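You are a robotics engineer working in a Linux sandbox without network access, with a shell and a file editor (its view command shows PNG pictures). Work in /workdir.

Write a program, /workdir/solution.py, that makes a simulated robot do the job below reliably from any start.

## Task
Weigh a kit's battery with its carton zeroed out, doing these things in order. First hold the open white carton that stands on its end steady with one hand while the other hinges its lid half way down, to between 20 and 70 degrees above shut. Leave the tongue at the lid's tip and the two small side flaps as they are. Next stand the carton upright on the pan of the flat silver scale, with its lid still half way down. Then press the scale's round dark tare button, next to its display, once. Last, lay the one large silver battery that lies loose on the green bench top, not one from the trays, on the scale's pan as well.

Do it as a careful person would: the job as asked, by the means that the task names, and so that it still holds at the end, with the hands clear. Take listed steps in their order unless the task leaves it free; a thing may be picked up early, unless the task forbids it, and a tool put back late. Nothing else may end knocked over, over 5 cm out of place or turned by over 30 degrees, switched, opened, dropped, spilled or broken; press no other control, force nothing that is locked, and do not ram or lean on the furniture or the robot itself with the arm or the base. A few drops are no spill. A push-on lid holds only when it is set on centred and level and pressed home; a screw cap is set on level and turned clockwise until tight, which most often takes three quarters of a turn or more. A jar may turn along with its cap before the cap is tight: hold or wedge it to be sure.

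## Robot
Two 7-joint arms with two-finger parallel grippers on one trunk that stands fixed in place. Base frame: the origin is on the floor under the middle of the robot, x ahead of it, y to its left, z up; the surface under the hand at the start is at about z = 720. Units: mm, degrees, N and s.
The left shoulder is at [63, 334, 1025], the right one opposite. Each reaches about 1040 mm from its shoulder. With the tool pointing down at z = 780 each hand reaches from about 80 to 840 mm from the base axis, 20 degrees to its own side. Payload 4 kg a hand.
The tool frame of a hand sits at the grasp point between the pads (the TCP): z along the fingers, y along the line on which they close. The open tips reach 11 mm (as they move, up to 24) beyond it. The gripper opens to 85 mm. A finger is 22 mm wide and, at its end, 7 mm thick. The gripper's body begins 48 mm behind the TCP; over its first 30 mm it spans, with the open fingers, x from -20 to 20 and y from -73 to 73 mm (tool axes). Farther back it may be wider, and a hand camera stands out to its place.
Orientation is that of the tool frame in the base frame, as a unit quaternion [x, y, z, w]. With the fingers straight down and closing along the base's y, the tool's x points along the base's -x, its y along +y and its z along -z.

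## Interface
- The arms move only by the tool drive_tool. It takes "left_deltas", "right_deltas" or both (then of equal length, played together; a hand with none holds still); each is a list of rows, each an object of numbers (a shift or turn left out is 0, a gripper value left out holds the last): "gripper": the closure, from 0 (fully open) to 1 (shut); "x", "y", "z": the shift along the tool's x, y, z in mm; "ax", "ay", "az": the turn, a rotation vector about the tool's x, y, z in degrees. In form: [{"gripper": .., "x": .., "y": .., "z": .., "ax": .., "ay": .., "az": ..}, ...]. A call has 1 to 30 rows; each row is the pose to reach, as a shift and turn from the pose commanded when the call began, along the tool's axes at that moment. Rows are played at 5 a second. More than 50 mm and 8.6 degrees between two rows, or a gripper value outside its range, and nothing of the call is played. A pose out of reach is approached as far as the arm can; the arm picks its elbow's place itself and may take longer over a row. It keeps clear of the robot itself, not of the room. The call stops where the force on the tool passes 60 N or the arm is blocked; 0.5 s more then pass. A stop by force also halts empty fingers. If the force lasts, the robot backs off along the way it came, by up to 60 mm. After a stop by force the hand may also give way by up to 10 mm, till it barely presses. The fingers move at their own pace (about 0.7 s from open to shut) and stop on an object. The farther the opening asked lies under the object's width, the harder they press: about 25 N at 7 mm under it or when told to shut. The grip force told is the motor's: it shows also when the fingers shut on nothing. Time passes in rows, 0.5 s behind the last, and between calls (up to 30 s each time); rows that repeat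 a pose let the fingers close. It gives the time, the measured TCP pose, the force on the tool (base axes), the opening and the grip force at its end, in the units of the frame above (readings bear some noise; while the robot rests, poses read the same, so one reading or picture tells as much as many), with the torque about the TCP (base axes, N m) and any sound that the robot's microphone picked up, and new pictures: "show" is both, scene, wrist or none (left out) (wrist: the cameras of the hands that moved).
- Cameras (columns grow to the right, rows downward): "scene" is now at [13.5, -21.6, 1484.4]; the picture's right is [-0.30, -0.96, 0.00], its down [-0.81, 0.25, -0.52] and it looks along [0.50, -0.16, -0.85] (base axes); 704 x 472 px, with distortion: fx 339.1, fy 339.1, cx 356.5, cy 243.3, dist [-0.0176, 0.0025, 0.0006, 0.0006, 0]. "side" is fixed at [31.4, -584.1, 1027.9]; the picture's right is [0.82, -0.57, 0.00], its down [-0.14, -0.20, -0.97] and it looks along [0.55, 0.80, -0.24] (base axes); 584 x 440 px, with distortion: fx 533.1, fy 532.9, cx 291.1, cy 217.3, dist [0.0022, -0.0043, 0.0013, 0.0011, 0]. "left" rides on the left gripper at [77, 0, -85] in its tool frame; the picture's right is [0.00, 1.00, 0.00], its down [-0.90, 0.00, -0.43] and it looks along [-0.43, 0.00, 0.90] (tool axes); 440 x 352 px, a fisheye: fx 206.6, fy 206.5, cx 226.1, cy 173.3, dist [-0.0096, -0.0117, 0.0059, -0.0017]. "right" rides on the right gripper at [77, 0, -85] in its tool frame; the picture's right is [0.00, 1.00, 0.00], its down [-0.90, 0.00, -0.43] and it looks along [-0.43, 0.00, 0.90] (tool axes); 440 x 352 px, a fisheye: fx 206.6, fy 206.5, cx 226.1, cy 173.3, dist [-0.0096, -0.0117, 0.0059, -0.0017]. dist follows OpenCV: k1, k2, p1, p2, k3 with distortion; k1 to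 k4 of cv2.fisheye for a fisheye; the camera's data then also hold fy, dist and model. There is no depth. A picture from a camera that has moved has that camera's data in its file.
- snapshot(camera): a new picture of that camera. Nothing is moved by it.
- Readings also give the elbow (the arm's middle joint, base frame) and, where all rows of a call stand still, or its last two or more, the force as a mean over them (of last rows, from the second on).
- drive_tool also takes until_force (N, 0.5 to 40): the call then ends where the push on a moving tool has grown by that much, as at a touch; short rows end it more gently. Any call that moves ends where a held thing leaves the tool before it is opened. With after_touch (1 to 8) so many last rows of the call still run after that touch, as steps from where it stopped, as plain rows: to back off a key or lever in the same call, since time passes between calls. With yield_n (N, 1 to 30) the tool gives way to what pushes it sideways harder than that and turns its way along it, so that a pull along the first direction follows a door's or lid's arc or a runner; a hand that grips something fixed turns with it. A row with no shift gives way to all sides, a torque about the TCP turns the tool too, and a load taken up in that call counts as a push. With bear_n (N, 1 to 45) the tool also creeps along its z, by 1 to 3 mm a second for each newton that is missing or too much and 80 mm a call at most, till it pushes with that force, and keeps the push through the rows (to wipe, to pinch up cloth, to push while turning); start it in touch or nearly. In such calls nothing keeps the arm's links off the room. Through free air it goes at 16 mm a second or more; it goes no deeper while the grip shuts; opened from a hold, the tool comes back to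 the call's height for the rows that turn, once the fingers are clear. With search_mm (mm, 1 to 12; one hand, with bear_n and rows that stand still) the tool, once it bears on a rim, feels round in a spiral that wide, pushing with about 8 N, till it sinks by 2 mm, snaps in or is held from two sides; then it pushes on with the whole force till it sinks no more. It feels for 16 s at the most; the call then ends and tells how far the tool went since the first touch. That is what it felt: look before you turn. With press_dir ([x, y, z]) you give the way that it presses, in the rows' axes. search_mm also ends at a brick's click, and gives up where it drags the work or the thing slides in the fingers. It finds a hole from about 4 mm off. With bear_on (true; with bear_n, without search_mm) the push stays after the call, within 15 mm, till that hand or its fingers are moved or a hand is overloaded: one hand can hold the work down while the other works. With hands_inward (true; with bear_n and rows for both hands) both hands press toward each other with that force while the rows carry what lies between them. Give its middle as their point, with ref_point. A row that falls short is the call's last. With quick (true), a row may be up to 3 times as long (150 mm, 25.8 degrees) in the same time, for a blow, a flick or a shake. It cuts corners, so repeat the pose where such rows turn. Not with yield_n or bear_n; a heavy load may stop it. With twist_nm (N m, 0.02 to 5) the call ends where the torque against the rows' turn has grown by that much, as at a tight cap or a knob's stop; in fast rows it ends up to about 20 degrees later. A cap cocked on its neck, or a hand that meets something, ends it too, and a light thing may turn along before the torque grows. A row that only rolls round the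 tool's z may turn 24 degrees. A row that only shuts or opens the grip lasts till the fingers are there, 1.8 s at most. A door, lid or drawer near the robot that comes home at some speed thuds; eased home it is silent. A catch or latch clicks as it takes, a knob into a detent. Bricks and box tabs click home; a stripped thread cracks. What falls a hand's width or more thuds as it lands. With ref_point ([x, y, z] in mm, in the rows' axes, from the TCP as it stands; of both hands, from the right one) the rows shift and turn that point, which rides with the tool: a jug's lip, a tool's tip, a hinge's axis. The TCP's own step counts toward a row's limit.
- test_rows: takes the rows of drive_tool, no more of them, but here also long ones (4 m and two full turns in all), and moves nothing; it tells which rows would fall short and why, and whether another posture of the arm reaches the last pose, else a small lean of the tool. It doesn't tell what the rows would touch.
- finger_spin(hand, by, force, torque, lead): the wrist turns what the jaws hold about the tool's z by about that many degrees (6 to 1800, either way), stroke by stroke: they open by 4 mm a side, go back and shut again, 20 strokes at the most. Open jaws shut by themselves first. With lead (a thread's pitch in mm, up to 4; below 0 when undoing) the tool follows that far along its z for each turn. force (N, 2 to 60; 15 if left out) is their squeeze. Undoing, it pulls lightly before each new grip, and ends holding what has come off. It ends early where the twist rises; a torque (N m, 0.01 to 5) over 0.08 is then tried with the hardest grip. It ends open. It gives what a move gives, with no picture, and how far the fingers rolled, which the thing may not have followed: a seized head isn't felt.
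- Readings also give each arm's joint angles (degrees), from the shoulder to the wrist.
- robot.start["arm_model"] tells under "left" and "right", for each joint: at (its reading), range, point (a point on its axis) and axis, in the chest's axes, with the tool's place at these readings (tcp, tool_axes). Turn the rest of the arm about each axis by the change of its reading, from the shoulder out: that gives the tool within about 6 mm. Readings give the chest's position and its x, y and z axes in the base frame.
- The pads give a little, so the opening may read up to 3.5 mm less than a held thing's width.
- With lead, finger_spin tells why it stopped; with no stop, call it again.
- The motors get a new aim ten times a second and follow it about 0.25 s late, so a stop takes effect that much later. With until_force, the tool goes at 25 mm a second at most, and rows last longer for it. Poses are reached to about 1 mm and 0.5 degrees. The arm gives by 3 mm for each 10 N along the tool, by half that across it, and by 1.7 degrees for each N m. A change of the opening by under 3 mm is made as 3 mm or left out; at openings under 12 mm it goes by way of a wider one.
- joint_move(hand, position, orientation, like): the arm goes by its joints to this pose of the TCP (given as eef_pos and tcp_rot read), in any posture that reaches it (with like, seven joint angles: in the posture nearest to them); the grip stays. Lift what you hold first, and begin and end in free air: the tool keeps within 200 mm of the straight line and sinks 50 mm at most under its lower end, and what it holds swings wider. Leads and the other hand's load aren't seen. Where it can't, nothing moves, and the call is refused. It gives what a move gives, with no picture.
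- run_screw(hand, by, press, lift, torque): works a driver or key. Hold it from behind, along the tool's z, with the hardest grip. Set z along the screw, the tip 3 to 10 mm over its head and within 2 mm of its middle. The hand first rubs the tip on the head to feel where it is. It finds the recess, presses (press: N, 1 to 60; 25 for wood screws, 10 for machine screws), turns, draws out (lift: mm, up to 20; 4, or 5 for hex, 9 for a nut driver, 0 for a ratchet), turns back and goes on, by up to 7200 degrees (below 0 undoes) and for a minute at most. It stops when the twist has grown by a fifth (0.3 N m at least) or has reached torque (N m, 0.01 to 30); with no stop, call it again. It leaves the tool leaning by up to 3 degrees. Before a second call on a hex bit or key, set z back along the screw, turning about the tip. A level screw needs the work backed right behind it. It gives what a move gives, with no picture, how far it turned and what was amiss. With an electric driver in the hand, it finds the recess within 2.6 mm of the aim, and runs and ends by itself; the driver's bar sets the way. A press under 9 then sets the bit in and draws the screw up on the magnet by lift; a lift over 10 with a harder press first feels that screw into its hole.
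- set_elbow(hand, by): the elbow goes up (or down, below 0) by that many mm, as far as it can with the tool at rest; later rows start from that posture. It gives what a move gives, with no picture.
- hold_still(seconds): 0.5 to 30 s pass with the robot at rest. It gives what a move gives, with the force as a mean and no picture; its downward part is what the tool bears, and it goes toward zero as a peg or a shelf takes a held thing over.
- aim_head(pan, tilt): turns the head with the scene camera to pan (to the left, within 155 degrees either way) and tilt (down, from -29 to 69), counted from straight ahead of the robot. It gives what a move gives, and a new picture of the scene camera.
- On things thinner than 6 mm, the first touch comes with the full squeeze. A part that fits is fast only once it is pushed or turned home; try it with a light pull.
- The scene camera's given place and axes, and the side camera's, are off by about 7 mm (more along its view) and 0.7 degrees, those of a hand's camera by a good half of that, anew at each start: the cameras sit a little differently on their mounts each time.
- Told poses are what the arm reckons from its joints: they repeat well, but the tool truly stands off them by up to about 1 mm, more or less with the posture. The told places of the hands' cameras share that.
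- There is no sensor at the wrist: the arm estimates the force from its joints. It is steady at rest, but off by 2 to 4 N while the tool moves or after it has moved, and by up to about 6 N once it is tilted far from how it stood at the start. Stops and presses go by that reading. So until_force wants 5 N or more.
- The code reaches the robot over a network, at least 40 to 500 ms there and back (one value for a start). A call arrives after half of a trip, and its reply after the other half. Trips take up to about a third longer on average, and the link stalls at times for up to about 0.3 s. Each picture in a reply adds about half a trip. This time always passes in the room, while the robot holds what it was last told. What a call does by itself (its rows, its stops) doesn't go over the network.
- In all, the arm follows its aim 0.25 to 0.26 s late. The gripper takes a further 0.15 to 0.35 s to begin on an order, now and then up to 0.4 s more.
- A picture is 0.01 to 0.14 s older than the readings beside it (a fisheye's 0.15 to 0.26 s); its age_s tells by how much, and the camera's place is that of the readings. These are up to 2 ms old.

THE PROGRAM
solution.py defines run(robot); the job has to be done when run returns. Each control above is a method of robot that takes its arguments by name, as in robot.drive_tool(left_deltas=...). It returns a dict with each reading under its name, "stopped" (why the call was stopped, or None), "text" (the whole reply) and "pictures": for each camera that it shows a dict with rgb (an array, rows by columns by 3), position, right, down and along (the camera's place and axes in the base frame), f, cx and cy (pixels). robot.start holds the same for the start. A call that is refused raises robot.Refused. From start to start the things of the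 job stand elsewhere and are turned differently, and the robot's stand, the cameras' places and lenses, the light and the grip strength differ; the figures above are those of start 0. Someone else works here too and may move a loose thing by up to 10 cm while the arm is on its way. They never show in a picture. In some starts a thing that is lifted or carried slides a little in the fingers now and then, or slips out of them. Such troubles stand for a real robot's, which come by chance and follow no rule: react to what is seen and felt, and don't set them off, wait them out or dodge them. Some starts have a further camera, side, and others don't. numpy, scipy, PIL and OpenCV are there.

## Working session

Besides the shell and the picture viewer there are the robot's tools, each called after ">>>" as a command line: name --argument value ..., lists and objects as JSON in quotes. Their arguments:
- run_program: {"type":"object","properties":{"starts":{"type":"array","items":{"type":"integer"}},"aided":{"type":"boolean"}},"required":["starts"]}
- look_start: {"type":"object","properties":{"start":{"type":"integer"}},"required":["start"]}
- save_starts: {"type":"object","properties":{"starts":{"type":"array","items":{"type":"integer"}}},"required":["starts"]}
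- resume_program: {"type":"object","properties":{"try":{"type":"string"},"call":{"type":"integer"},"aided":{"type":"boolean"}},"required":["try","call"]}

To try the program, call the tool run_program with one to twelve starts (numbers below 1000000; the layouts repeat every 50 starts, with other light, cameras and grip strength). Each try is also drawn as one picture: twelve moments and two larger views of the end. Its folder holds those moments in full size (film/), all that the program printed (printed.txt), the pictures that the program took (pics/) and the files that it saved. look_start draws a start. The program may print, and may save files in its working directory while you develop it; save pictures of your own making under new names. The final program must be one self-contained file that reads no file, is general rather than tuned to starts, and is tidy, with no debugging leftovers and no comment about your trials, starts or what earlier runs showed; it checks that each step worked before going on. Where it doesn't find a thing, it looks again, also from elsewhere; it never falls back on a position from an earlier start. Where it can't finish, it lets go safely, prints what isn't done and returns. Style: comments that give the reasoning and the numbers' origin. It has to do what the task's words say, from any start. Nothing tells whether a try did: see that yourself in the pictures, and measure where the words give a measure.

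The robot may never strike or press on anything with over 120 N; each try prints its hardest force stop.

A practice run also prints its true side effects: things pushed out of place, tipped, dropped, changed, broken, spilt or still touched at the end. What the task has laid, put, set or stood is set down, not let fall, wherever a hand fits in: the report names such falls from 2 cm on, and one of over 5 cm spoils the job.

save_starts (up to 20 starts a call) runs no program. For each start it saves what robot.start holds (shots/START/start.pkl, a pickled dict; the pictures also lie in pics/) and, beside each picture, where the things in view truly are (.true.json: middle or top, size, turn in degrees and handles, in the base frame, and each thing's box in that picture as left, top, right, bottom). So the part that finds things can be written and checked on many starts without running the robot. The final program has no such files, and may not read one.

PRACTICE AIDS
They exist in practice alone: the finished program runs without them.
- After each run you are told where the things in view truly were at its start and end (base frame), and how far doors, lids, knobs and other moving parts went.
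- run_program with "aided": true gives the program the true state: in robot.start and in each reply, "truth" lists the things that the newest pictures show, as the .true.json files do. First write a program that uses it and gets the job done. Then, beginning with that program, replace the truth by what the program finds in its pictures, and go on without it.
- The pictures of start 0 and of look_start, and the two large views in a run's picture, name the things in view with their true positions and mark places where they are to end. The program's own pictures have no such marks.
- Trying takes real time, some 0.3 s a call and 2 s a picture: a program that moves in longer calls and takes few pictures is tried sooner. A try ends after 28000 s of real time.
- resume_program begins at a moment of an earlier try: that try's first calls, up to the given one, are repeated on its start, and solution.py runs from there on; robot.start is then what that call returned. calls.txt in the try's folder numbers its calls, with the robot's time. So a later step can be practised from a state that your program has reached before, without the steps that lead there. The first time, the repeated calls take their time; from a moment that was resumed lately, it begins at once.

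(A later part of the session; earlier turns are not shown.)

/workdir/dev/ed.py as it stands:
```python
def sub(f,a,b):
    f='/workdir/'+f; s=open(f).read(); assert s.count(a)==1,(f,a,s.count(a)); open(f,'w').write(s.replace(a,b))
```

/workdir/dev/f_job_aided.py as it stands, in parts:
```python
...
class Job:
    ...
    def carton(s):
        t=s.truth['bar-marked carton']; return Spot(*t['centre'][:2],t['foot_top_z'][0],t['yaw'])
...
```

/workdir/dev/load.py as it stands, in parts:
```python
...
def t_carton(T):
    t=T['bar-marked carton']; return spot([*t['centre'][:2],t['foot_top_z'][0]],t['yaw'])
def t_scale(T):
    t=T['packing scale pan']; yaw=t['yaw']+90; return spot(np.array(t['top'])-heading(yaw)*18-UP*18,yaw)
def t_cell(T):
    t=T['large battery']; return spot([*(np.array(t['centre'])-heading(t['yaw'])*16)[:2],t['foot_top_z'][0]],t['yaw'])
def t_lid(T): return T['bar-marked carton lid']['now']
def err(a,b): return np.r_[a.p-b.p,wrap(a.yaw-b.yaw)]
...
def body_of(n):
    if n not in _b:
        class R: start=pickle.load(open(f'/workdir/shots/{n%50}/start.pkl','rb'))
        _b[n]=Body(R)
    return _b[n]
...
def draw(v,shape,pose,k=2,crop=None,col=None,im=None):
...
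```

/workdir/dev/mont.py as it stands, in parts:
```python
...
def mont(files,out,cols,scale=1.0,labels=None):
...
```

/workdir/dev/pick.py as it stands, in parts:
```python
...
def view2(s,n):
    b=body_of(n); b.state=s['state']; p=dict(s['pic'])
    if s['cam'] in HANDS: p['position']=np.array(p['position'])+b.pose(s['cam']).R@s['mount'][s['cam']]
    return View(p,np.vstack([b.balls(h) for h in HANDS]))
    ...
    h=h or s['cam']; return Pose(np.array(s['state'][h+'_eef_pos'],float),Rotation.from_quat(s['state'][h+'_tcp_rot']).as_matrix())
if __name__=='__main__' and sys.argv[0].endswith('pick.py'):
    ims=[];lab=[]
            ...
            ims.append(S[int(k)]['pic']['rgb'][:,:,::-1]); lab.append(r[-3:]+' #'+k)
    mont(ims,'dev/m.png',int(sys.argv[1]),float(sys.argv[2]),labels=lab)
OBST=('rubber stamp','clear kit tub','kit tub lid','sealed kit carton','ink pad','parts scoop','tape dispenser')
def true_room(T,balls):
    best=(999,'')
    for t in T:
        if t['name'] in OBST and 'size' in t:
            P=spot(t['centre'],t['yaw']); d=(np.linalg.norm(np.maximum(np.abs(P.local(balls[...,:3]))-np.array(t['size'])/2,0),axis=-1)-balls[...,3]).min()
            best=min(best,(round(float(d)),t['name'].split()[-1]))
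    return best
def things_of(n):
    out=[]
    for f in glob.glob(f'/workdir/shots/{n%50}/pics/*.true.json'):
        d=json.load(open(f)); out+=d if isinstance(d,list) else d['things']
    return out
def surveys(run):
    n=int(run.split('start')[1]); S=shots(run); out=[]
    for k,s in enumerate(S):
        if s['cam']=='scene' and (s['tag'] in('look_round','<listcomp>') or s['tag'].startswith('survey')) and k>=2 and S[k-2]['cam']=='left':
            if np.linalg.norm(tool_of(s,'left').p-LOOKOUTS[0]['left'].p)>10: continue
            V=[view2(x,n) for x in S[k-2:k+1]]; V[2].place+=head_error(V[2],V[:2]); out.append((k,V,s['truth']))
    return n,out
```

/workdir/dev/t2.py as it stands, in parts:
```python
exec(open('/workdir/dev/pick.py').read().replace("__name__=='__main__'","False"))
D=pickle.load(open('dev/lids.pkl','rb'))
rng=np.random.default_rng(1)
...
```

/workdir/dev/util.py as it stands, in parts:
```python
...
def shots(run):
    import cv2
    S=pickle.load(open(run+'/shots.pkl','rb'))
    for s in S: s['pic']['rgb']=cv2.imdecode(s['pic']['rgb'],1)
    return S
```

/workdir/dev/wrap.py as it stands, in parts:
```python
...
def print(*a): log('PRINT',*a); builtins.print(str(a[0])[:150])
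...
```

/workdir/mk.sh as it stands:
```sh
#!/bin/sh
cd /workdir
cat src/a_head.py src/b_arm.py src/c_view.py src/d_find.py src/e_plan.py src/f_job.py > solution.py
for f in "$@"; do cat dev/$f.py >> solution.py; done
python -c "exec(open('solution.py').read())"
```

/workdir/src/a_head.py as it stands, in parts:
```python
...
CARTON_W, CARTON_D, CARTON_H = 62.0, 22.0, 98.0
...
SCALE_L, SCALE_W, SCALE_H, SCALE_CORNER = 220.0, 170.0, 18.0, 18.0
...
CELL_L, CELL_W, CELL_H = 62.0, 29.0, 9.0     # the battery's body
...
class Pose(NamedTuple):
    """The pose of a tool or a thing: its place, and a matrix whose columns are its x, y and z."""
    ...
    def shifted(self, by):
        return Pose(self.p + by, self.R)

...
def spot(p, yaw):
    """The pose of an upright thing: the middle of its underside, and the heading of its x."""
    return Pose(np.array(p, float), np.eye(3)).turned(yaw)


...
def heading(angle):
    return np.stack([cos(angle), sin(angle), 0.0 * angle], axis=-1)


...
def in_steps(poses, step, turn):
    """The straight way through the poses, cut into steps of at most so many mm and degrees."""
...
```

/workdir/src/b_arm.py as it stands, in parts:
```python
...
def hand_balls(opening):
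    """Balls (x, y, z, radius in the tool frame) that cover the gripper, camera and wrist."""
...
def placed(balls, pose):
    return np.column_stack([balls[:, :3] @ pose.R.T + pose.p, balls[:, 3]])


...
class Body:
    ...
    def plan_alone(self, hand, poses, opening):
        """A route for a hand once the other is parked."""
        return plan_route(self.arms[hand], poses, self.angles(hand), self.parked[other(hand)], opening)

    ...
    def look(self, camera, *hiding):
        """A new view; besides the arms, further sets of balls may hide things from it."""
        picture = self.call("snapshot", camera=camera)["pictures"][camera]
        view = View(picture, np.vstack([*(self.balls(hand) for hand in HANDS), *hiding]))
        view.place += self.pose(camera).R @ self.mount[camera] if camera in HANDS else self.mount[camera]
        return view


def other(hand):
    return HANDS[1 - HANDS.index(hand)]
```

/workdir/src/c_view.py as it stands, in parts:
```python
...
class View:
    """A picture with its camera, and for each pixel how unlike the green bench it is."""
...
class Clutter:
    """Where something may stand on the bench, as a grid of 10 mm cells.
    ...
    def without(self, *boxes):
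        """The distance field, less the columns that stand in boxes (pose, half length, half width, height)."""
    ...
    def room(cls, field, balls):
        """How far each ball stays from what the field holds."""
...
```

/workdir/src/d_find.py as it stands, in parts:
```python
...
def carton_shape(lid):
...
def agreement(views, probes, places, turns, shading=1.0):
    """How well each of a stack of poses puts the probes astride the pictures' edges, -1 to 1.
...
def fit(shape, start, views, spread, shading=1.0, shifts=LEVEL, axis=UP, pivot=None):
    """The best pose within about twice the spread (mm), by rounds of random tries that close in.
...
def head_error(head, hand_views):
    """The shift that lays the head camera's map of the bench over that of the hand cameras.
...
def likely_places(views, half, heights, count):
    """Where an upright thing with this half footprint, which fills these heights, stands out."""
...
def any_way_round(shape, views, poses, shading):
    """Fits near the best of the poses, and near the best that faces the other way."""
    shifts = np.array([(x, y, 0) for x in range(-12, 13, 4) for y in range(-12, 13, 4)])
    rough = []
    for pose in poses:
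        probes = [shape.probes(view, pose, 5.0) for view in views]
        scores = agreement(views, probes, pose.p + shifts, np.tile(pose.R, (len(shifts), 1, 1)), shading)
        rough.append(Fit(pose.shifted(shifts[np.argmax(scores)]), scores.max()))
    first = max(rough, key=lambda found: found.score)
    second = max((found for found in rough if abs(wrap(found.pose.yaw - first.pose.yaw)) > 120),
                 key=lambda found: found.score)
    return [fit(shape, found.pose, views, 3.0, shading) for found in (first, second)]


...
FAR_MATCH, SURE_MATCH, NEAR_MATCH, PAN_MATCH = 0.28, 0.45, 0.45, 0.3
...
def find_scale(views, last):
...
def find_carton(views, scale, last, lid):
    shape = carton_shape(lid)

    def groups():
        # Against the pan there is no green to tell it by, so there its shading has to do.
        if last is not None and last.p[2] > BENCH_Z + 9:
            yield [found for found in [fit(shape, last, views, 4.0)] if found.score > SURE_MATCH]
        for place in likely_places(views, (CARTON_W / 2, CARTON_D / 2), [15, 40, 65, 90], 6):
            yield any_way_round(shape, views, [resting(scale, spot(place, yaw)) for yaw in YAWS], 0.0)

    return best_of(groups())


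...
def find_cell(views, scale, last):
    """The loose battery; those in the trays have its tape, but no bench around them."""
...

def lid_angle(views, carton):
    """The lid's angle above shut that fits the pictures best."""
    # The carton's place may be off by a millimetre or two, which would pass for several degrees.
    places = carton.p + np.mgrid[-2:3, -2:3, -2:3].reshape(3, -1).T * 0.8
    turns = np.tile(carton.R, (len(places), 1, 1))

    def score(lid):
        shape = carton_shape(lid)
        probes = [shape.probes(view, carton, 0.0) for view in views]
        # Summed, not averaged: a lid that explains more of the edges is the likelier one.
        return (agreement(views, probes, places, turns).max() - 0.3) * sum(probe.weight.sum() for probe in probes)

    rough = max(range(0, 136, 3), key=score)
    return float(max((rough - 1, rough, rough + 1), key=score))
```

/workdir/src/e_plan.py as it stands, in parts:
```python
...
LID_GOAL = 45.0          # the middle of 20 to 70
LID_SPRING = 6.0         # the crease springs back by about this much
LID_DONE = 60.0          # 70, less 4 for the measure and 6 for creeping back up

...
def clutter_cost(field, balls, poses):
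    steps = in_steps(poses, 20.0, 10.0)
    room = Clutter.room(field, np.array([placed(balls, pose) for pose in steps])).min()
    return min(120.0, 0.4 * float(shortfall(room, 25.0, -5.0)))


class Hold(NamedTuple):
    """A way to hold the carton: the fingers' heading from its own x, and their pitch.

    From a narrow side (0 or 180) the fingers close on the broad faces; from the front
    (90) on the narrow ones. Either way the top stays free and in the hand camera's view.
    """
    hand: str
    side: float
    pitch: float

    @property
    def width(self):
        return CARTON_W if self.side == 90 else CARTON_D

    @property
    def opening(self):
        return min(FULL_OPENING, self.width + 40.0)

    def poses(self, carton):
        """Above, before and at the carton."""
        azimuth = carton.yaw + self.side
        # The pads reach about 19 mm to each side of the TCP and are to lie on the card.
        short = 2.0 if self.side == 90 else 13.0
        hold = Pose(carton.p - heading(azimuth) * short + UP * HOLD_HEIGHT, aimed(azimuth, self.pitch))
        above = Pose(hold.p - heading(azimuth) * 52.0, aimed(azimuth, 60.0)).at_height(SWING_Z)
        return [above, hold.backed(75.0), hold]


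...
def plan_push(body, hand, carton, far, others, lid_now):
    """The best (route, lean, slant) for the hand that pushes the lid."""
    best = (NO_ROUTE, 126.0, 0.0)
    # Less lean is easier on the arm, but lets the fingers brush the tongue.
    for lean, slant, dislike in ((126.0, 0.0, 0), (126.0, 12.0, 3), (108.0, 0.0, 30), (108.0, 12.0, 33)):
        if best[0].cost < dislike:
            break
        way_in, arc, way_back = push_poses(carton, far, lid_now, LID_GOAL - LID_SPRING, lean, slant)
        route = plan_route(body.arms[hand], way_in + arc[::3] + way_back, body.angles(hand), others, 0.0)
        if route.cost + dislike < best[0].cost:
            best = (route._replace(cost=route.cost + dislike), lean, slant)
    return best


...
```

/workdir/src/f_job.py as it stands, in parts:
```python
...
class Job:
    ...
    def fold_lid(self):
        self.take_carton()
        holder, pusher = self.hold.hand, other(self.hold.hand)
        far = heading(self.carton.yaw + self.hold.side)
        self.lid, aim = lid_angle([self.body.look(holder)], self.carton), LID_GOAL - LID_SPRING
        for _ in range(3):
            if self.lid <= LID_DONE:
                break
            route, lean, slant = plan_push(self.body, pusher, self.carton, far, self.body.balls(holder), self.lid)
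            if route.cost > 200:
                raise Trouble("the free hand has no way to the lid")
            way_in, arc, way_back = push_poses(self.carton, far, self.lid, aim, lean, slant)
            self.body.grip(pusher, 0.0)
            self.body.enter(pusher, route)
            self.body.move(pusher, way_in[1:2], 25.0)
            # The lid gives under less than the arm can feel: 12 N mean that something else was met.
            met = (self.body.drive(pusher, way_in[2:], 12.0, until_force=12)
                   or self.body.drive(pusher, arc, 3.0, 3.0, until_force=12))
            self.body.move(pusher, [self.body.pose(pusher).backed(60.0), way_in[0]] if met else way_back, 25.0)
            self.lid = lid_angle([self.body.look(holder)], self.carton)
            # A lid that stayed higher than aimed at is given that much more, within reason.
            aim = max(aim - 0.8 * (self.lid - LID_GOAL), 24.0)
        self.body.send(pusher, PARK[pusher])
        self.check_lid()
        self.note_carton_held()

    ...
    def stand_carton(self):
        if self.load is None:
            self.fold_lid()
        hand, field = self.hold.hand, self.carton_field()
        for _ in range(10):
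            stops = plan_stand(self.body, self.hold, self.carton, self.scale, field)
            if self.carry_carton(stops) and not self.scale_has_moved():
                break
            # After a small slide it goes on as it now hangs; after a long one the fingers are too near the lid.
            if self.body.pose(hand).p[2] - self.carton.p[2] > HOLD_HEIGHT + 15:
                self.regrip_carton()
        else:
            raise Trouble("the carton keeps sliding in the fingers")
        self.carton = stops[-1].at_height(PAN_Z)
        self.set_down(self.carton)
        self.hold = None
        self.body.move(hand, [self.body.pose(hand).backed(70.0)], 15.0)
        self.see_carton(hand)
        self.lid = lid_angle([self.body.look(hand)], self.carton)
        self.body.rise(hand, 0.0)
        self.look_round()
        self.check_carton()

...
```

```bash
cd /workdir && cat > dev/e1.py <<'E'
exec(open('/workdir/dev/ed.py').read())
sub('src/d_find.py','''def lid_angle(views, carton):
    """The lid's angle above shut that fits the pictures best."""
    # The carton's place may be off by a millimetre or two, which would pass for several degrees.
    places = carton.p + np.mgrid[-2:3, -2:3, -2:3].reshape(3, -1).T * 0.8
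''','''def lid_angle(view, carton, expected):
    """The lid's angle above shut that fits the picture best."""
    # The carton's place may be off by up to 3 mm, which would pass for many degrees.
    places = carton.p + np.mgrid[-3:4, -3:4, -3:4].reshape(3, -1).T
''')
sub('src/d_find.py','''        shape = carton_shape(lid)
        probes = [shape.probes(view, carton, 0.0) for view in views]
        # Summed, not averaged: a lid that explains more of the edges is the likelier one.
        return (agreement(views, probes, places, turns).max() - 0.3) * sum(probe.weight.sum() for probe in probes)
''','''        probes = carton_shape(lid).probes(view, carton, 0.0)
        # Summed, not averaged: a lid that explains more pixels of edge is the likelier one.
        explained = (agreement([view], [probes], places, turns).max() - NEAR_MATCH) * probes.weight.sum()
        # White on white, two angles may fit nearly alike. What is expected decides only
        # then: it is worth 20 pixels at most, of the 200 or so that the right angle explains.
        return explained - min(20.0, 0.6 * abs(lid - expected))
''')
sub('src/e_plan.py','''LID_SPRING = 6.0         # the crease springs back by about this much
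''','')
sub('src/e_plan.py','''    def poses(self, carton):
        """Above, before and at the carton."""''','''    @property
    def lid_aim(self):
        """Opposite a hold from the side the other hand pushes with its fingers' flat, and the lid
        ends 6 degrees higher than aimed at; from the front with their edge, and as much lower."""
        return LID_GOAL + (6.0 if self.side == 90 else -6.0)

    def poses(self, carton):
        """Above, before and at the carton."""''')
sub('src/e_plan.py','lid_now, LID_GOAL - LID_SPRING, lean','lid_now, LID_GOAL, lean')
sub('src/f_job.py','''        self.lid, aim = lid_angle([self.body.look(holder)], self.carton), LID_GOAL - LID_SPRING
''','''        self.lid, aim = lid_angle(self.body.look(holder), self.carton, self.lid), self.hold.lid_aim
''')
sub('src/f_job.py','''            self.lid = lid_angle([self.body.look(holder)], self.carton)
            # A lid that stayed higher than aimed at is given that much more, within reason.
            aim = max(aim - 0.8 * (self.lid - LID_GOAL), 24.0)
''','''            self.lid = lid_angle(self.body.look(holder), self.carton, self.lid if met else LID_GOAL)
            # A lid that stayed too high is given more, but not so much that it could end under 30.
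            aim = max(aim - 0.8 * (self.lid - LID_GOAL), self.hold.lid_aim - 15.0)
''')
sub('src/f_job.py','''lid_angle([self.body.look(hand)], self.carton)''','''lid_angle(self.body.look(hand), self.carton, self.lid)''')
E
python dev/e1.py && ./mk.sh wrap && cat > dev/t.py <<'E'
exec(open('/workdir/dev/pick.py').read().replace("__name__=='__main__'","False"))
D=pickle.load(open('dev/lids.pkl','rb')); rng=np.random.default_rng(2); e=[]; t0=time.process_time()
for a,b,f,vd,c,t,m in D:
    v=View.__new__(View); v.__dict__=vd; c=Pose(*c).shifted(np.r_[rng.normal(0,1.2,2),0])
    r=lid_angle(v,c,118 if b<11 else 45); e.append(round(r-t))
print(e,(time.process_time()-t0)/len(D))
run='runs/015_start23'; S=shots(run); V=[view2(x,23) for x in S[2:5]]; V[2].place+=head_error(V[2],V[:2]); T=S[4]['truth']; c=t_carton(T)
print(c.p,[p[:2] for p in likely_places(V,(CARTON_W/2,CARTON_D/2),[15,40,65,90],6)])
print(fit(carton_shape(118),c,V,2.0,0.0))
mont([draw(v,carton_shape(118),c,2,crop=400) for v in V],'dev/m.png',3,1.0,labels=['l','r','s'])
E
python dev/t.py
```

```text
[0, -1, 0, 0, 2, -1, -1, 1, -4, 0, -2, -1, -2, -1, 0, 2, -3, -6, 2, -1, -2, -2, 2, -1, -1, 1, 0, 1, 1, 1, -1, 0, 1, -4, 2, -1, 3, -1, -3, 0, 0, -1, -1, 0, -2, -1, -1, -1, -1, 0, -2, -3, -1, -1, -1, -1, -1, -2, -1, -2, -1, 0, -3, 0, 0, -2, -3, -1, -1, 0, 0, -1, -2, 0, 0, -4, 0, 0, 0, 1, -5, 0, -1, -2, -1, 0, -1, -1, 0, -1] 1.4831885664888886
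[420. 109. 720.] [array([396., 112.]), array([636.,  24.]), array([492., 364.]), array([520.,  12.]), array([492., 500.]), array([ 828., -124.])]
Fit(pose=Pose(p=array([417.9, 111.7, 720. ]), R=array([[-0.9, -0.3,  0. ],
       [ 0.3, -0.9,  0. ],
       [ 0. ,  0. ,  1. ]])), score=0.6584143477720776)
```

View /workdir/dev/m.png

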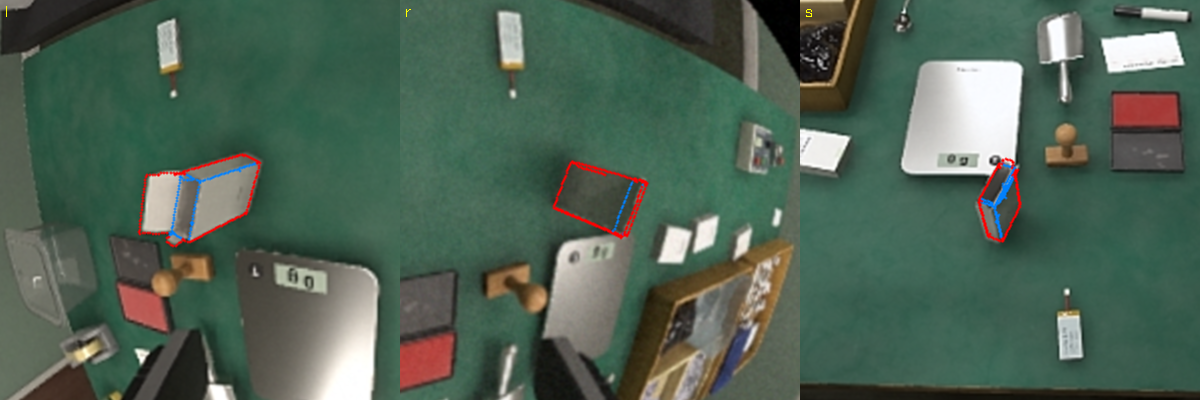

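```bash
cd /workdir && cat > dev/t.py <<'E'
exec(open('/workdir/dev/pick.py').read().replace("__name__=='__main__'","False"))
rows={'C':[],'B':[],'S':[]}; keep=[]
for run in sorted(glob.glob('runs/01[0458]_start*')+glob.glob('runs/009_start*')):
    if not os.path.exists(run+'/shots.pkl'): continue
    n,out=surveys(run)
    for k,V,T in out:
        try: c,b,s=t_carton(T),t_cell(T),t_scale(T)
        except KeyError: continue
        keep.append((run,k,[v.__dict__ for v in V],tuple(c),tuple(b),tuple(s),t_lid(T)))
        for w,p,a in (('C',c,((CARTON_W/2,CARTON_D/2),[15,40,65,90],6)),('B',b,((CELL_L/2,CELL_W/2),[CELL_H],10)),('S',s,((SCALE_L/2,SCALE_W/2),[SCALE_H],3))):
            if p.p[2]>725 or (w=='S' and k>5) or (w=='B' and c.p[2]<725): continue
            P=likely_places(V,*a); d=[np.abs(q-p.p)[:2].max() for q in P]; rows[w].append((round(min(d)),int(np.argmin(d))))
for w,r in rows.items(): print(w,sorted(r)[::-1][:14],len(r))
E
python dev/t.py
```

```text
C [(24, 0), (21, 2), (20, 1), (18, 0), (15, 1), (13, 1), (13, 0), (13, 0), (9, 0), (8, 1), (8, 1), (8, 1), (7, 0), (7, 0)] 36
B [(19, 3), (19, 3), (9, 4), (9, 3), (8, 0), (7, 0), (5, 0), (5, 0), (5, 0), (5, 0), (5, 0), (5, 0), (4, 0), (4, 0)] 84
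S [(8, 0), (6, 0), (6, 0), (6, 0), (4, 0), (4, 0), (4, 0), (4, 0), (4, 0), (4, 0), (4, 0), (4, 0), (2, 0), (2, 0)] 34
```

```bash
cd /workdir && cat > dev/e1.py <<'E'
exec(open('/workdir/dev/ed.py').read())
sub('src/d_find.py','''    shifts = np.array([(x, y, 0) for x in range(-12, 13, 4) for y in range(-12, 13, 4)])
''','''    # A first guess lies up to 25 mm off; the fit that follows makes up the last 5.
    shifts = np.array([(x, y, 0) for x in range(-20, 21, 4) for y in range(-20, 21, 4)])
''')
E
python dev/e1.py && cat > dev/t.py <<'E'
exec(open('/workdir/dev/pick.py').read().replace("__name__=='__main__'","False"))
runs=sorted(glob.glob('runs/01[045]_start*')+glob.glob('runs/009_start*'))[int(sys.argv[1])::2]; cnt=0; t0=time.process_time(); worst={'C':0,'B':0,'S':0}
for run in runs:
    if not os.path.exists(run+'/shots.pkl'): continue
    n,out=surveys(run)
    for k,V,T in out:
        try: c,b,s=t_carton(T),t_cell(T),t_scale(T)
        except KeyError: continue
        jobs=[]
        if k<6: jobs=[('S',s,lambda:find_scale(V,None)),('C',c,lambda:find_carton(V,s,None,118))]
        if c.p[2]>725 and b.p[2]<725: jobs=[('B',b,lambda:find_cell(V,s,None))]
        for w,p,f in jobs:
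            r=f(); cnt+=1
            if r is None or np.abs(err(r,p)).max()>10: print(run,k,w,None if r is None else err(r,p))
            else: worst[w]=max(worst[w],np.abs(err(r,p)).max())
print(cnt,worst,(time.process_time()-t0)/cnt)
E
python dev/t.py 0 & python dev/t.py 1; wait
```

```text
74 {'C': np.float64(3.874423673496935), 'B': np.float64(5.4171331499467215), 'S': np.float64(7.448028770605561)} 1.8134557378783784
78 {'C': np.float64(3.9677287420683456), 'B': np.float64(5.497662248063477), 'S': np.float64(4.785946280751546)} 2.0322788793589743
```

```bash
cd /workdir && sed -n 1,14p runs/014_start9/log.txt | cut -c1-190; python dev/pick.py 4 0.9 014_start9:4,5,6,7
```

```text
    1 mount_error [ 3.6  2.  -4.5]
    2 mount_error [-7.4 -3.2  3.4]
    8 find_scale #4 (655 183 720 y-0 t0) S(650 180 720 y0 t0)
    8 find_carton #4 (488 156 720 y128 t0) C(488 154 720 y128 t0)
    8 plan_holds [(164, 'right', 0, 34.0, 5), (171, 'right', 0, 24.0, 41), (179, 'left', 90, 34.0, 62)]
   25 still #5 carton (488 156 720 y127 t0) 0.74 was (488 156 720 y128 t0) C(488 154 720 y128 t0)
   27 still #6 carton (489 155 720 y127 t0) 0.78 was (488 156 720 y127 t0) C(488 154 720 y128 t0)
   29 still #7 carton (489 155 720 y128 t0) 0.77 was (489 155 720 y127 t0) C(488 154 720 y128 t0)
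   31 still #8 carton (490 155 720 y127 t0) 0.77 was (489 155 720 y128 t0) C(488 154 720 y128 t0)
   33 load #9 (489 154 720 y127 t0) 0.76 off [-0.9  2.  -0.2] 0.2 C(488 155 720 y127 t0)
   33 lid_angle #10 116.0 lid 118
   58 lid_angle #11 44.0 lid 45
   61 load #12 (489 154 720 y127 t0) 0.77 off [-1.   1.8 -1.9] 0.8 C(489 155 721 y127 t0)
   61 plan_stand (489 154 748 y127 t0) (695 219 748 y22 t0)
```

View /workdir/dev/m.png

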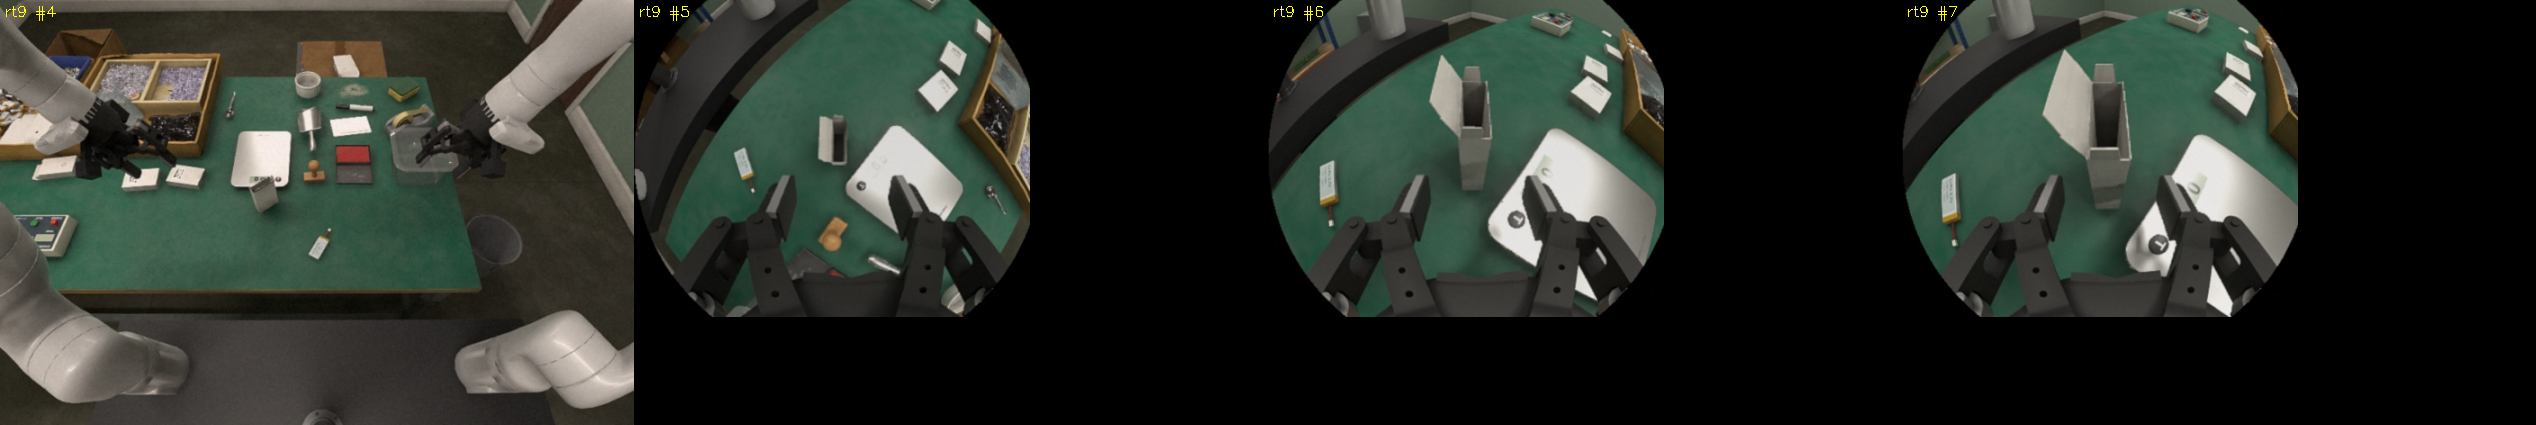

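```bash
cd /workdir && cat > dev/t.py <<'E'
exec(open('/workdir/dev/pick.py').read().replace("__name__=='__main__'","False"))
run='runs/014_start9'; n,out=surveys(run); k,V,T=out[0]; c=t_carton(T); s=t_scale(T); b=body_of(9)
cl=Clutter(V); field=cl.without((c,75,55,math.inf),(s,130,105,math.inf)); TT=things_of(9)
print([ (t['name'],t['size']) for t in TT if t['name'] in OBST and 'size' in t][:7])
for hold in (Hold(h, s_, p) for h in HANDS for s_ in (0, 180, 90) for p in (24.0, 34.0)):
    poses=hold.poses(c); route=b.plan_alone(hold.hand,poses,hold.opening)
    if route.cost>200: print(hold,route.cost); continue
    balls=np.array([placed(hand_balls(hold.opening),p) for p in in_steps(poses,20,10)])
    holder=b.arms[hold.hand].balls(route.trail[-1],poses[-1],hold.width)
    pp=plan_push(b,other(hold.hand),c,heading(c.yaw+hold.side),holder,118)
    print(hold,'route %.0f clutter %.0f room %.0f'%(route.cost,clutter_cost(field,hand_balls(hold.opening),poses),Clutter.room(field,balls).min()),true_room(TT,balls),'push %.0f'%pp[0].cost,pp[1:])
# all layouts seen: carton relative to scale
for i in range(30):
    try: TT={t['name']:t for t in things_of(i)}; c=t_carton(TT); s=t_scale(TT); print(i,(c.p-s.p)[:2].round(),round(c.yaw),end='; ')
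    except Exception as e: pass
E
python dev/t.py
```

```text
[('kit tub lid', [176.0, 162.0, 18.0]), ('rubber stamp', [62.0, 32.0, 78.0]), ('ink pad', [110.0, 144.0, 16.0]), ('clear kit tub', [176.0, 162.0, 100.0]), ('sealed kit carton', [62.0, 98.0, 22.0]), ('sealed kit carton', [62.0, 98.0, 22.0]), ('kit tub lid', [176.0, 162.0, 18.0])]
Hold(hand='left', side=0, pitch=24.0) inf
Hold(hand='left', side=0, pitch=34.0) inf
Hold(hand='left', side=180, pitch=24.0) route 160 clutter 0 room 70 (116, 'carton') push 17 (126.0, 12.0)
Hold(hand='left', side=180, pitch=34.0) route 153 clutter 0 room 71 (123, 'stamp') push 18 (126.0, 12.0)
Hold(hand='left', side=90, pitch=24.0) route 153 clutter 5 room 15 (62, 'stamp') push 15 (126.0, 0.0)
Hold(hand='left', side=90, pitch=34.0) route 59 clutter 0 room 47 (61, 'stamp') push 37 (126.0, 12.0)
Hold(hand='right', side=0, pitch=24.0) route 45 clutter 120 room -48 (-25, 'stamp') push 13 (126.0, 0.0)
Hold(hand='right', side=0, pitch=34.0) route 10 clutter 120 room -29 (-6, 'stamp') push 39 (126.0, 0.0)
Hold(hand='right', side=180, pitch=24.0) inf
Hold(hand='right', side=180, pitch=34.0) inf
Hold(hand='right', side=90, pitch=24.0) inf
Hold(hand='right', side=90, pitch=34.0) inf
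0 [-192.  -35.] -93; 1 [-199.  -21.] 65; 2 [-186. -159.] 1; 3 [-162. -120.] -159; 4 [-180.  -76.] 33; 5 [-232. -123.] 154; 6 [-201. -157.] -14; 7 [-160.  -15.] 25; 8 [-173.  -52.] 55; 9 [-162.  -26.] 128; 10 [-169.  -72.] 29; 11 [-221. -118.] -65; 12 [-198.  -62.] 12; 13 [-230.  -30.] 90; 14 [-219.  -83.] -144; 15 [-227.  -93.] 79; 16 [-240. -141.] -162; 17 [-167.  -28.] -155; 18 [-160.  -18.] 1; 19 [-202.  -27.] 79; 20 [-216. -110.] 116; 21 [-234. -107.] -130; 22 [-161.  -50.] -3; 23 [-180.  -71.] 159; 24 [-186. -105.] 71; 25 [-196.  -50.] -15; 26 [-197.  -52.] -138; 27 [-185.  -35.] 97; 28 [-206.  -84.] 26; 29 [-201.  -41.] -176; 
```

```bash
cd /workdir && cat > dev/t.py <<'E'
exec(open('/workdir/dev/pick.py').read().replace("__name__=='__main__'","False"))
part=int(sys.argv[1]); rng=np.random.default_rng(part); res=[]
for run in sorted(glob.glob('runs/01[45]_start*'))[part::2]:
    n,out=surveys(run); out=[o for o in out if t_carton(o[2]).p[2]>730]
    if not out or not os.path.exists(f'shots/{n%50}/start.pkl'): continue
    k,V,T=out[0]; s=t_scale(T); b=body_of(n); b.state=shots(run)[4]['state']; cl=Clutter(V); TT=things_of(n)
    field=cl.without((t_cell(T),85,45,60),(s,130,105,math.inf))
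    for rep in range(12):
        c=spot(s.p+(rng.uniform(-240,-160),rng.uniform(-160,-15),0),rng.uniform(-180,180)); R=[]
        for hold in (Hold(h, s_, p) for h in HANDS for s_ in (0, 180, 90) for p in (24.0, 34.0)):
            poses=hold.poses(c); route=b.plan_alone(hold.hand,poses,hold.opening)
            if route.cost>200: continue
            balls=np.array([placed(hand_balls(hold.opening),p) for p in in_steps(poses,20,10)])
            holder=b.arms[hold.hand].balls(route.trail[-1],poses[-1],hold.width)
            pp=plan_push(b,other(hold.hand),c,heading(c.yaw+hold.side),holder,118)
            R.append((tuple(hold),route.cost,float(Clutter.room(field,balls).min()),true_room(TT,balls),pp[0].cost))
        res.append((n,s.p,c.p,c.yaw,R))
pickle.dump(res,open(f'dev/holds{part}.pkl','wb'))
E
(timeout 570 python dev/t.py 0 & timeout 570 python dev/t.py 1; wait); ls dev/holds*
```

```text
dev/holds0.pkl
dev/holds1.pkl
```

```bash
cd /workdir && cat > dev/t3.py <<'E'
import pickle,numpy as np
res=sum((pickle.load(open(f'/workdir/dev/holds{i}.pkl','rb')) for i in (0,1)),[])
def sf(h,w,n): return 100*max(0,(w-h)/(w-n))**2
print(len(res))
for name,cc in (('cap',lambda r:min(120,.4*sf(r,25,-5))),('x1.5',lambda r:.6*sf(r,25,-5))):
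    bad=[];front=0
    for n,s,c,yaw,R in res:
        P=sorted((rc+cc(room)+12*(h[1]==90)+pc,h,rc,room,tr,pc) for h,rc,room,tr,pc in R if rc<=120)
        if not P: bad.append((999,n,(c-s)[:2].round(),s[:2],round(yaw),'none')); continue
        t,h,rc,room,tr,pc=P[0]; front+=h[1]==90
        if t>110 or tr[0]<8: bad.append((round(t),n,(c-s)[:2].round(),s[:2],round(yaw),h,'route',round(rc),'room',round(room),tr,'push',round(pc)))
    print(name,len(bad),'front',front)
    for b in sorted(bad,key=lambda b:-b[0]): print('  ',*b)
E
python dev/t3.py
```

```text
264
cap 59 front 55
   186 27 [-234.  -91.] [600. 180.] -26 ('right', 180, 34.0) route 15 room -32 (11, 'stamp') push 52
   177 50 [-198.  -91.] [600. 130.] 15 ('right', 90, 34.0) route 3 room -15 (21, 'stamp') push 90
   161 14 [-238.  -51.] [600. 180.] 14 ('right', 90, 24.0) route 42 room 21 (41, 'lid') push 106
   159 22 [-168. -158.] [650. 180.] -71 ('right', 180, 34.0) route 3 room -31 (-1, 'stamp') push 36
   151 13 [-226.  -35.] [600. 130.] 15 ('right', 90, 34.0) route 4 room 16 (51, 'stamp') push 132
   148 21 [-194. -132.] [600. 130.] 9 ('right', 90, 34.0) route 8 room -12 (25, 'stamp') push 67
   148 28 [-188.  -23.] [600. 130.] -54 ('right', 180, 34.0) route 3 room -29 (6, 'stamp') push 25
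   145 13 [-216.  -99.] [600. 130.] -170 ('left', 90, 34.0) route 111 room 58 (74, 'stamp') push 22
   145 27 [-225.  -35.] [600. 180.] 23 ('left', 180, 34.0) route 32 room 70 (72, 'stamp') push 113
   144 13 [-182.  -84.] [600. 130.] -68 ('right', 180, 34.0) route 3 room -29 (4, 'stamp') push 21
   143 21 [-162.  -74.] [600. 130.] -65 ('right', 180, 34.0) route 3 room -40 (-2, 'stamp') push 21
   143 50 [-167.  -85.] [600. 130.] -71 ('right', 180, 34.0) route 3 room -30 (-9, 'stamp') push 21
   142 52 [-224.  -91.] [650. 180.] -41 ('right', 0, 34.0) route 107 room 78 (122, 'stamp') push 35
   141 16 [-177. -132.] [600. 130.] 109 ('right', 180, 34.0) route 77 room 33 (45, 'stamp') push 63
   141 18 [-171.  -68.] [600.  80.] 112 ('right', 180, 34.0) route 80 room 68 (82, 'stamp') push 61
   141 20 [-211.  -95.] [600. 130.] -48 ('right', 0, 34.0) route 105 room 90 (104, 'stamp') push 36
   140 27 [-212. -135.] [600. 180.] -39 ('right', 180, 34.0) route 5 room -27 (12, 'stamp') push 15
   138 13 [-191.  -54.] [600. 130.] 16 ('right', 0, 34.0) route 108 room 73 (93, 'stamp') push 29
   138 23 [-203.  -86.] [600. 180.] 104 ('left', 180, 24.0) route 118 room 71 (86, 'stamp') push 20
   137 29 [-238. -136.] [650.  80.] 138 ('right', 0, 34.0) route 2 room -26 (33, 'stamp') push 20
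   137 9 [-211.  -67.] [650. 180.] -43 ('right', 180, 34.0) route 4 room -34 (9, 'stamp') push 13
   136 19 [-175.  -79.] [700. 230.] -76 ('right', 90, 24.0) route 43 room 36 (56, 'stamp') push 81
   134 3 [-174. -100.] [600. 130.] 119 ('right', 180, 34.0) route 65 room 50 (64, 'stamp') push 69
   134 50 [-180. -142.] [600. 130.] 110 ('right', 180, 34.0) route 69 room 31 (47, 'stamp') push 65
   133 23 [-173. -105.] [600. 180.] -63 ('right', 180, 34.0) route 3 room -34 (-8, 'stamp') push 10
   132 15 [-224.  -23.] [600. 130.] -49 ('right', 180, 34.0) route 3 room -19 (24, 'stamp') push 43
   131 26 [-163.  -51.] [600. 130.] -58 ('right', 180, 34.0) route 3 room -46 (-9, 'stamp') push 9
   131 28 [-163.  -94.] [600. 130.] 121 ('right', 180, 34.0) route 61 room 55 (62, 'stamp') push 70
   131 52 [-161. -101.] [650. 180.] -72 ('right', 90, 24.0) route 53 room 12 (39, 'stamp') push 59
   126 50 [-224. -125.] [600. 130.] -2 ('right', 90, 24.0) route 79 room 36 (63, 'stamp') push 35
   125 50 [-226.  -90.] [600. 130.] -45 ('right', 180, 34.0) route 3 room -24 (23, 'stamp') push 17
   124 28 [-238. -150.] [600. 130.] 167 ('left', 90, 24.0) route 46 room 40 (65, 'stamp') push 66
   124 52 [-185.  -39.] [650. 180.] -51 ('right', 90, 24.0) route 75 room 40 (71, 'stamp') push 37
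   123 16 [-193. -122.] [600. 130.] 122 ('right', 180, 34.0) route 38 room 59 (70, 'stamp') push 85
   123 9 [-163. -102.] [650. 180.] -74 ('right', 90, 24.0) route 54 room 25 (42, 'stamp') push 58
   123 22 [-230. -128.] [650. 180.] 22 ('right', 90, 34.0) route 3 room 9 (48, 'stamp') push 98
   123 52 [-173. -153.] [650. 180.] 118 ('right', 180, 34.0) route 58 room 17 (43, 'stamp') push 62
   122 19 [-169. -127.] [700. 230.] -135 ('left', 0, 34.0) route 69 room -5 (-6, 'stamp') push 13
   122 18 [-238.  -62.] [600.  80.] 151 ('right', 0, 34.0) route 4 room -21 (15, 'stamp') push 23
   118 29 [-165. -131.] [650.  80.] 4 ('left', 0, 24.0) route 44 room 42 (67, 'stamp') push 73
   118 24 [-194. -137.] [700. 130.] 163 ('left', 90, 34.0) route 3 room -15 (23, 'stamp') push 33
   116 24 [-192. -122.] [700. 130.] -85 ('right', 180, 34.0) route 3 room -10 (31, 'stamp') push 60
   115 20 [-234. -123.] [600. 130.] 95 ('right', 0, 24.0) route 66 room 38 (54, 'lid') push 49
   114 3 [-215. -121.] [600. 130.] 131 ('right', 0, 34.0) route 2 room -21 (19, 'stamp') push 16
   114 21 [-234.  -88.] [600. 130.] 88 ('left', 180, 24.0) route 75 room 55 (106, 'stamp') push 39
   114 51 [-194. -132.] [600.  80.] 171 ('left', 90, 34.0) route 7 room 5 (29, 'stamp') push 78
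   114 52 [-202.  -67.] [650. 180.] -42 ('right', 0, 34.0) route 78 room 88 (119, 'stamp') push 36
   113 26 [-189.  -71.] [600. 130.] -168 ('left', 90, 34.0) route 88 room 63 (70, 'stamp') push 13
   112 16 [-182.  -39.] [600. 130.] -79 ('right', 180, 34.0) route 3 room -14 (18, 'stamp') push 42
   112 18 [-173. -151.] [600.  80.] 117 ('right', 180, 24.0) route 47 room 27 (42, 'stamp') push 65
   111 21 [-208.  -28.] [600. 130.] 22 ('left', 180, 34.0) route 39 room 56 (69, 'stamp') push 71
   111 27 [-165.  -61.] [600. 180.] 117 ('left', 90, 34.0) route 58 room 22 (21, 'stamp') push 41
   104 14 [-199. -143.] [600. 180.] 44 ('left', 180, 34.0) route 8 room -18 (5, 'stamp') push 14
   95 50 [-173. -134.] [600. 130.] 46 ('left', 180, 34.0) route 8 room -15 (-10, 'stamp') push 16
   84 18 [-168.  -99.] [600.  80.] 32 ('left', 180, 34.0) route 24 room -7 (4, 'stamp') push 14
   77 27 [-180.  -96.] [600. 180.] 32 ('left', 180, 34.0) route 28 room 9 (7, 'stamp') push 39
   64 15 [-169. -127.] [600. 130.] 44 ('left', 180, 34.0) route 3 room -7 (-7, 'stamp') push 15
   56 28 [-180. -151.] [600. 130.] -120 ('left', 0, 34.0) route 3 room -5 (-1, 'stamp') push 14
   55 21 [-171. -124.] [600. 130.] -129 ('left', 0, 34.0) route 3 room -5 (4, 'stamp') push 13
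x1.5 65 front 64
   286 27 [-234.  -91.] [600. 180.] -26 ('right', 180, 34.0) route 15 room -32 (11, 'stamp') push 52
   212 50 [-198.  -91.] [600. 130.] 15 ('right', 90, 34.0) route 3 room -15 (21, 'stamp') push 90
   200 27 [-212. -135.] [600. 180.] -39 ('right', 180, 34.0) route 5 room -27 (12, 'stamp') push 15
   191 13 [-182.  -84.] [600. 130.] -68 ('right', 90, 34.0) route 112 room 43 (58, 'stamp') push 67
   191 21 [-162.  -74.] [600. 130.] -65 ('right', 90, 34.0) route 111 room 27 (37, 'stamp') push 69
   186 50 [-167.  -85.] [600. 130.] -71 ('right', 90, 34.0) route 95 room 28 (44, 'stamp') push 79
   182 22 [-168. -158.] [650. 180.] -71 ('right', 90, 24.0) route 112 room 27 (50, 'stamp') push 59
   179 21 [-194. -132.] [600. 130.] 9 ('right', 90, 34.0) route 8 room -12 (25, 'stamp') push 67
   177 26 [-163.  -51.] [600. 130.] -58 ('right', 90, 34.0) route 113 room 30 (49, 'stamp') push 52
   177 50 [-226.  -90.] [600. 130.] -45 ('right', 180, 34.0) route 3 room -24 (23, 'stamp') push 17
   175 15 [-224.  -23.] [600. 130.] -49 ('right', 180, 34.0) route 3 room -19 (24, 'stamp') push 43
   172 23 [-173. -105.] [600. 180.] -63 ('right', 90, 34.0) route 102 room 19 (45, 'stamp') push 56
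   166 28 [-188.  -23.] [600. 130.] -54 ('right', 90, 34.0) route 109 room 71 (82, 'stamp') push 45
   161 14 [-238.  -51.] [600. 180.] 14 ('right', 90, 24.0) route 42 room 21 (41, 'lid') push 106
   158 3 [-215. -121.] [600. 130.] 131 ('right', 180, 34.0) route 75 room 77 (96, 'stamp') push 83
   153 13 [-226.  -35.] [600. 130.] 15 ('right', 90, 34.0) route 4 room 16 (51, 'stamp') push 132
   148 29 [-238. -136.] [650.  80.] 138 ('left', 90, 34.0) route 3 room 14 (42, 'stamp') push 125
   145 13 [-216.  -99.] [600. 130.] -170 ('left', 90, 34.0) route 111 room 58 (74, 'stamp') push 22
   145 27 [-225.  -35.] [600. 180.] 23 ('left', 180, 34.0) route 32 room 70 (72, 'stamp') push 113
   143 24 [-192. -122.] [700. 130.] -85 ('right', 180, 34.0) route 3 room -10 (31, 'stamp') push 60
   142 19 [-169. -127.] [700. 230.] -135 ('left', 0, 34.0) route 69 room -5 (-6, 'stamp') push 13
   142 14 [-199. -143.] [600. 180.] 44 ('left', 0, 24.0) route 60 room 58 (78, 'stamp') push 82
   142 52 [-224.  -91.] [650. 180.] -41 ('right', 0, 34.0) route 107 room 78 (122, 'stamp') push 35
   141 21 [-194. -159.] [600. 130.] 98 ('right', 0, 34.0) route 10 room -13 (31, 'lid') push 37
   141 16 [-177. -132.] [600. 130.] 109 ('right', 180, 34.0) route 77 room 33 (45, 'stamp') push 63
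   141 18 [-171.  -68.] [600.  80.] 112 ('right', 180, 34.0) route 80 room 68 (82, 'stamp') push 61
   141 20 [-211.  -95.] [600. 130.] -48 ('right', 0, 34.0) route 105 room 90 (104, 'stamp') push 36
   140 16 [-182.  -39.] [600. 130.] -79 ('left', 0, 34.0) route 72 room 59 (107, 'stamp') push 69
   138 13 [-191.  -54.] [600. 130.] 16 ('right', 0, 34.0) route 108 room 73 (93, 'stamp') push 29
   138 23 [-203.  -86.] [600. 180.] 104 ('left', 180, 24.0) route 118 room 71 (86, 'stamp') push 20
   138 9 [-211.  -67.] [650. 180.] -43 ('right', 0, 34.0) route 96 room 85 (125, 'stamp') push 42
   136 19 [-175.  -79.] [700. 230.] -76 ('right', 90, 24.0) route 43 room 36 (56, 'stamp') push 81
   135 52 [-161. -101.] [650. 180.] -72 ('right', 90, 24.0) route 53 room 12 (39, 'stamp') push 59
   134 3 [-174. -100.] [600. 130.] 119 ('right', 180, 34.0) route 65 room 50 (64, 'stamp') push 69
   134 50 [-180. -142.] [600. 130.] 110 ('right', 180, 34.0) route 69 room 31 (47, 'stamp') push 65
   131 28 [-163.  -94.] [600. 130.] 121 ('right', 180, 34.0) route 61 room 55 (62, 'stamp') push 70
   130 15 [-211.  -77.] [600. 130.] -64 ('right', 180, 34.0) route 3 room -15 (25, 'stamp') push 20
   129 22 [-230. -128.] [650. 180.] 22 ('right', 90, 34.0) route 3 room 9 (48, 'stamp') push 98
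   127 18 [-232.  -68.] [600.  80.] -43 ('right', 0, 34.0) route 106 room 77 (140, 'stamp') push 21
   126 50 [-224. -125.] [600. 130.] -2 ('right', 90, 24.0) route 79 room 36 (63, 'stamp') push 35
   125 16 [-225. -148.] [600. 130.] 128 ('right', 0, 34.0) route 2 room -15 (30, 'stamp') push 17
   125 52 [-173. -153.] [650. 180.] 118 ('right', 180, 34.0) route 58 room 17 (43, 'stamp') push 62
   124 28 [-238. -150.] [600. 130.] 167 ('left', 90, 24.0) route 46 room 40 (65, 'stamp') push 66
   124 52 [-185.  -39.] [650. 180.] -51 ('right', 90, 24.0) route 75 room 40 (71, 'stamp') push 37
   123 16 [-193. -122.] [600. 130.] 122 ('right', 180, 34.0) route 38 room 59 (70, 'stamp') push 85
   123 18 [-238.  -62.] [600.  80.] 151 ('right', 180, 24.0) route 64 room 59 (156, 'stamp') push 59
   123 9 [-163. -102.] [650. 180.] -74 ('right', 90, 24.0) route 54 room 25 (42, 'stamp') push 58
   122 51 [-194. -132.] [600.  80.] 171 ('left', 90, 24.0) route 42 room 9 (30, 'stamp') push 51
   120 24 [-194. -137.] [700. 130.] 163 ('left', 180, 34.0) route 103 room 62 (91, 'stamp') push 17
   119 24 [-197.  -95.] [700. 130.] 165 ('right', 180, 24.0) route 44 room 58 (109, 'stamp') push 76
   118 29 [-165. -131.] [650.  80.] 4 ('left', 0, 24.0) route 44 room 42 (67, 'stamp') push 73
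   115 20 [-234. -123.] [600. 130.] 95 ('right', 0, 24.0) route 66 room 38 (54, 'lid') push 49
   114 21 [-234.  -88.] [600. 130.] 88 ('left', 180, 24.0) route 75 room 55 (106, 'stamp') push 39
   114 52 [-202.  -67.] [650. 180.] -42 ('right', 0, 34.0) route 78 room 88 (119, 'stamp') push 36
   113 17 [-176.  -26.] [650. 180.] -84 ('right', 90, 24.0) route 43 room 63 (82, 'stamp') push 57
   113 26 [-189.  -71.] [600. 130.] -168 ('left', 90, 34.0) route 88 room 63 (70, 'stamp') push 13
   112 18 [-173. -151.] [600.  80.] 117 ('right', 180, 24.0) route 47 room 27 (42, 'stamp') push 65
   112 50 [-173. -134.] [600. 130.] 46 ('left', 0, 34.0) route 18 room 34 (52, 'stamp') push 94
   111 13 [-171. -155.] [600. 130.] 83 ('left', 180, 24.0) route 42 room 0 (15, 'stamp') push 28
   111 21 [-208.  -28.] [600. 130.] 22 ('left', 180, 34.0) route 39 room 56 (69, 'stamp') push 71
   111 21 [-198. -147.] [600. 130.] 173 ('left', 90, 34.0) route 14 room 9 (30, 'stamp') push 68
   111 27 [-165.  -61.] [600. 180.] 117 ('left', 90, 34.0) route 58 room 22 (21, 'stamp') push 41
   86 15 [-169. -127.] [600. 130.] 44 ('left', 180, 34.0) route 3 room -7 (-7, 'stamp') push 15
   83 27 [-180.  -96.] [600. 180.] 32 ('left', 180, 34.0) route 28 room 9 (7, 'stamp') push 39
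   76 28 [-180. -151.] [600. 130.] -120 ('left', 0, 34.0) route 3 room -5 (-1, 'stamp') push 14
```

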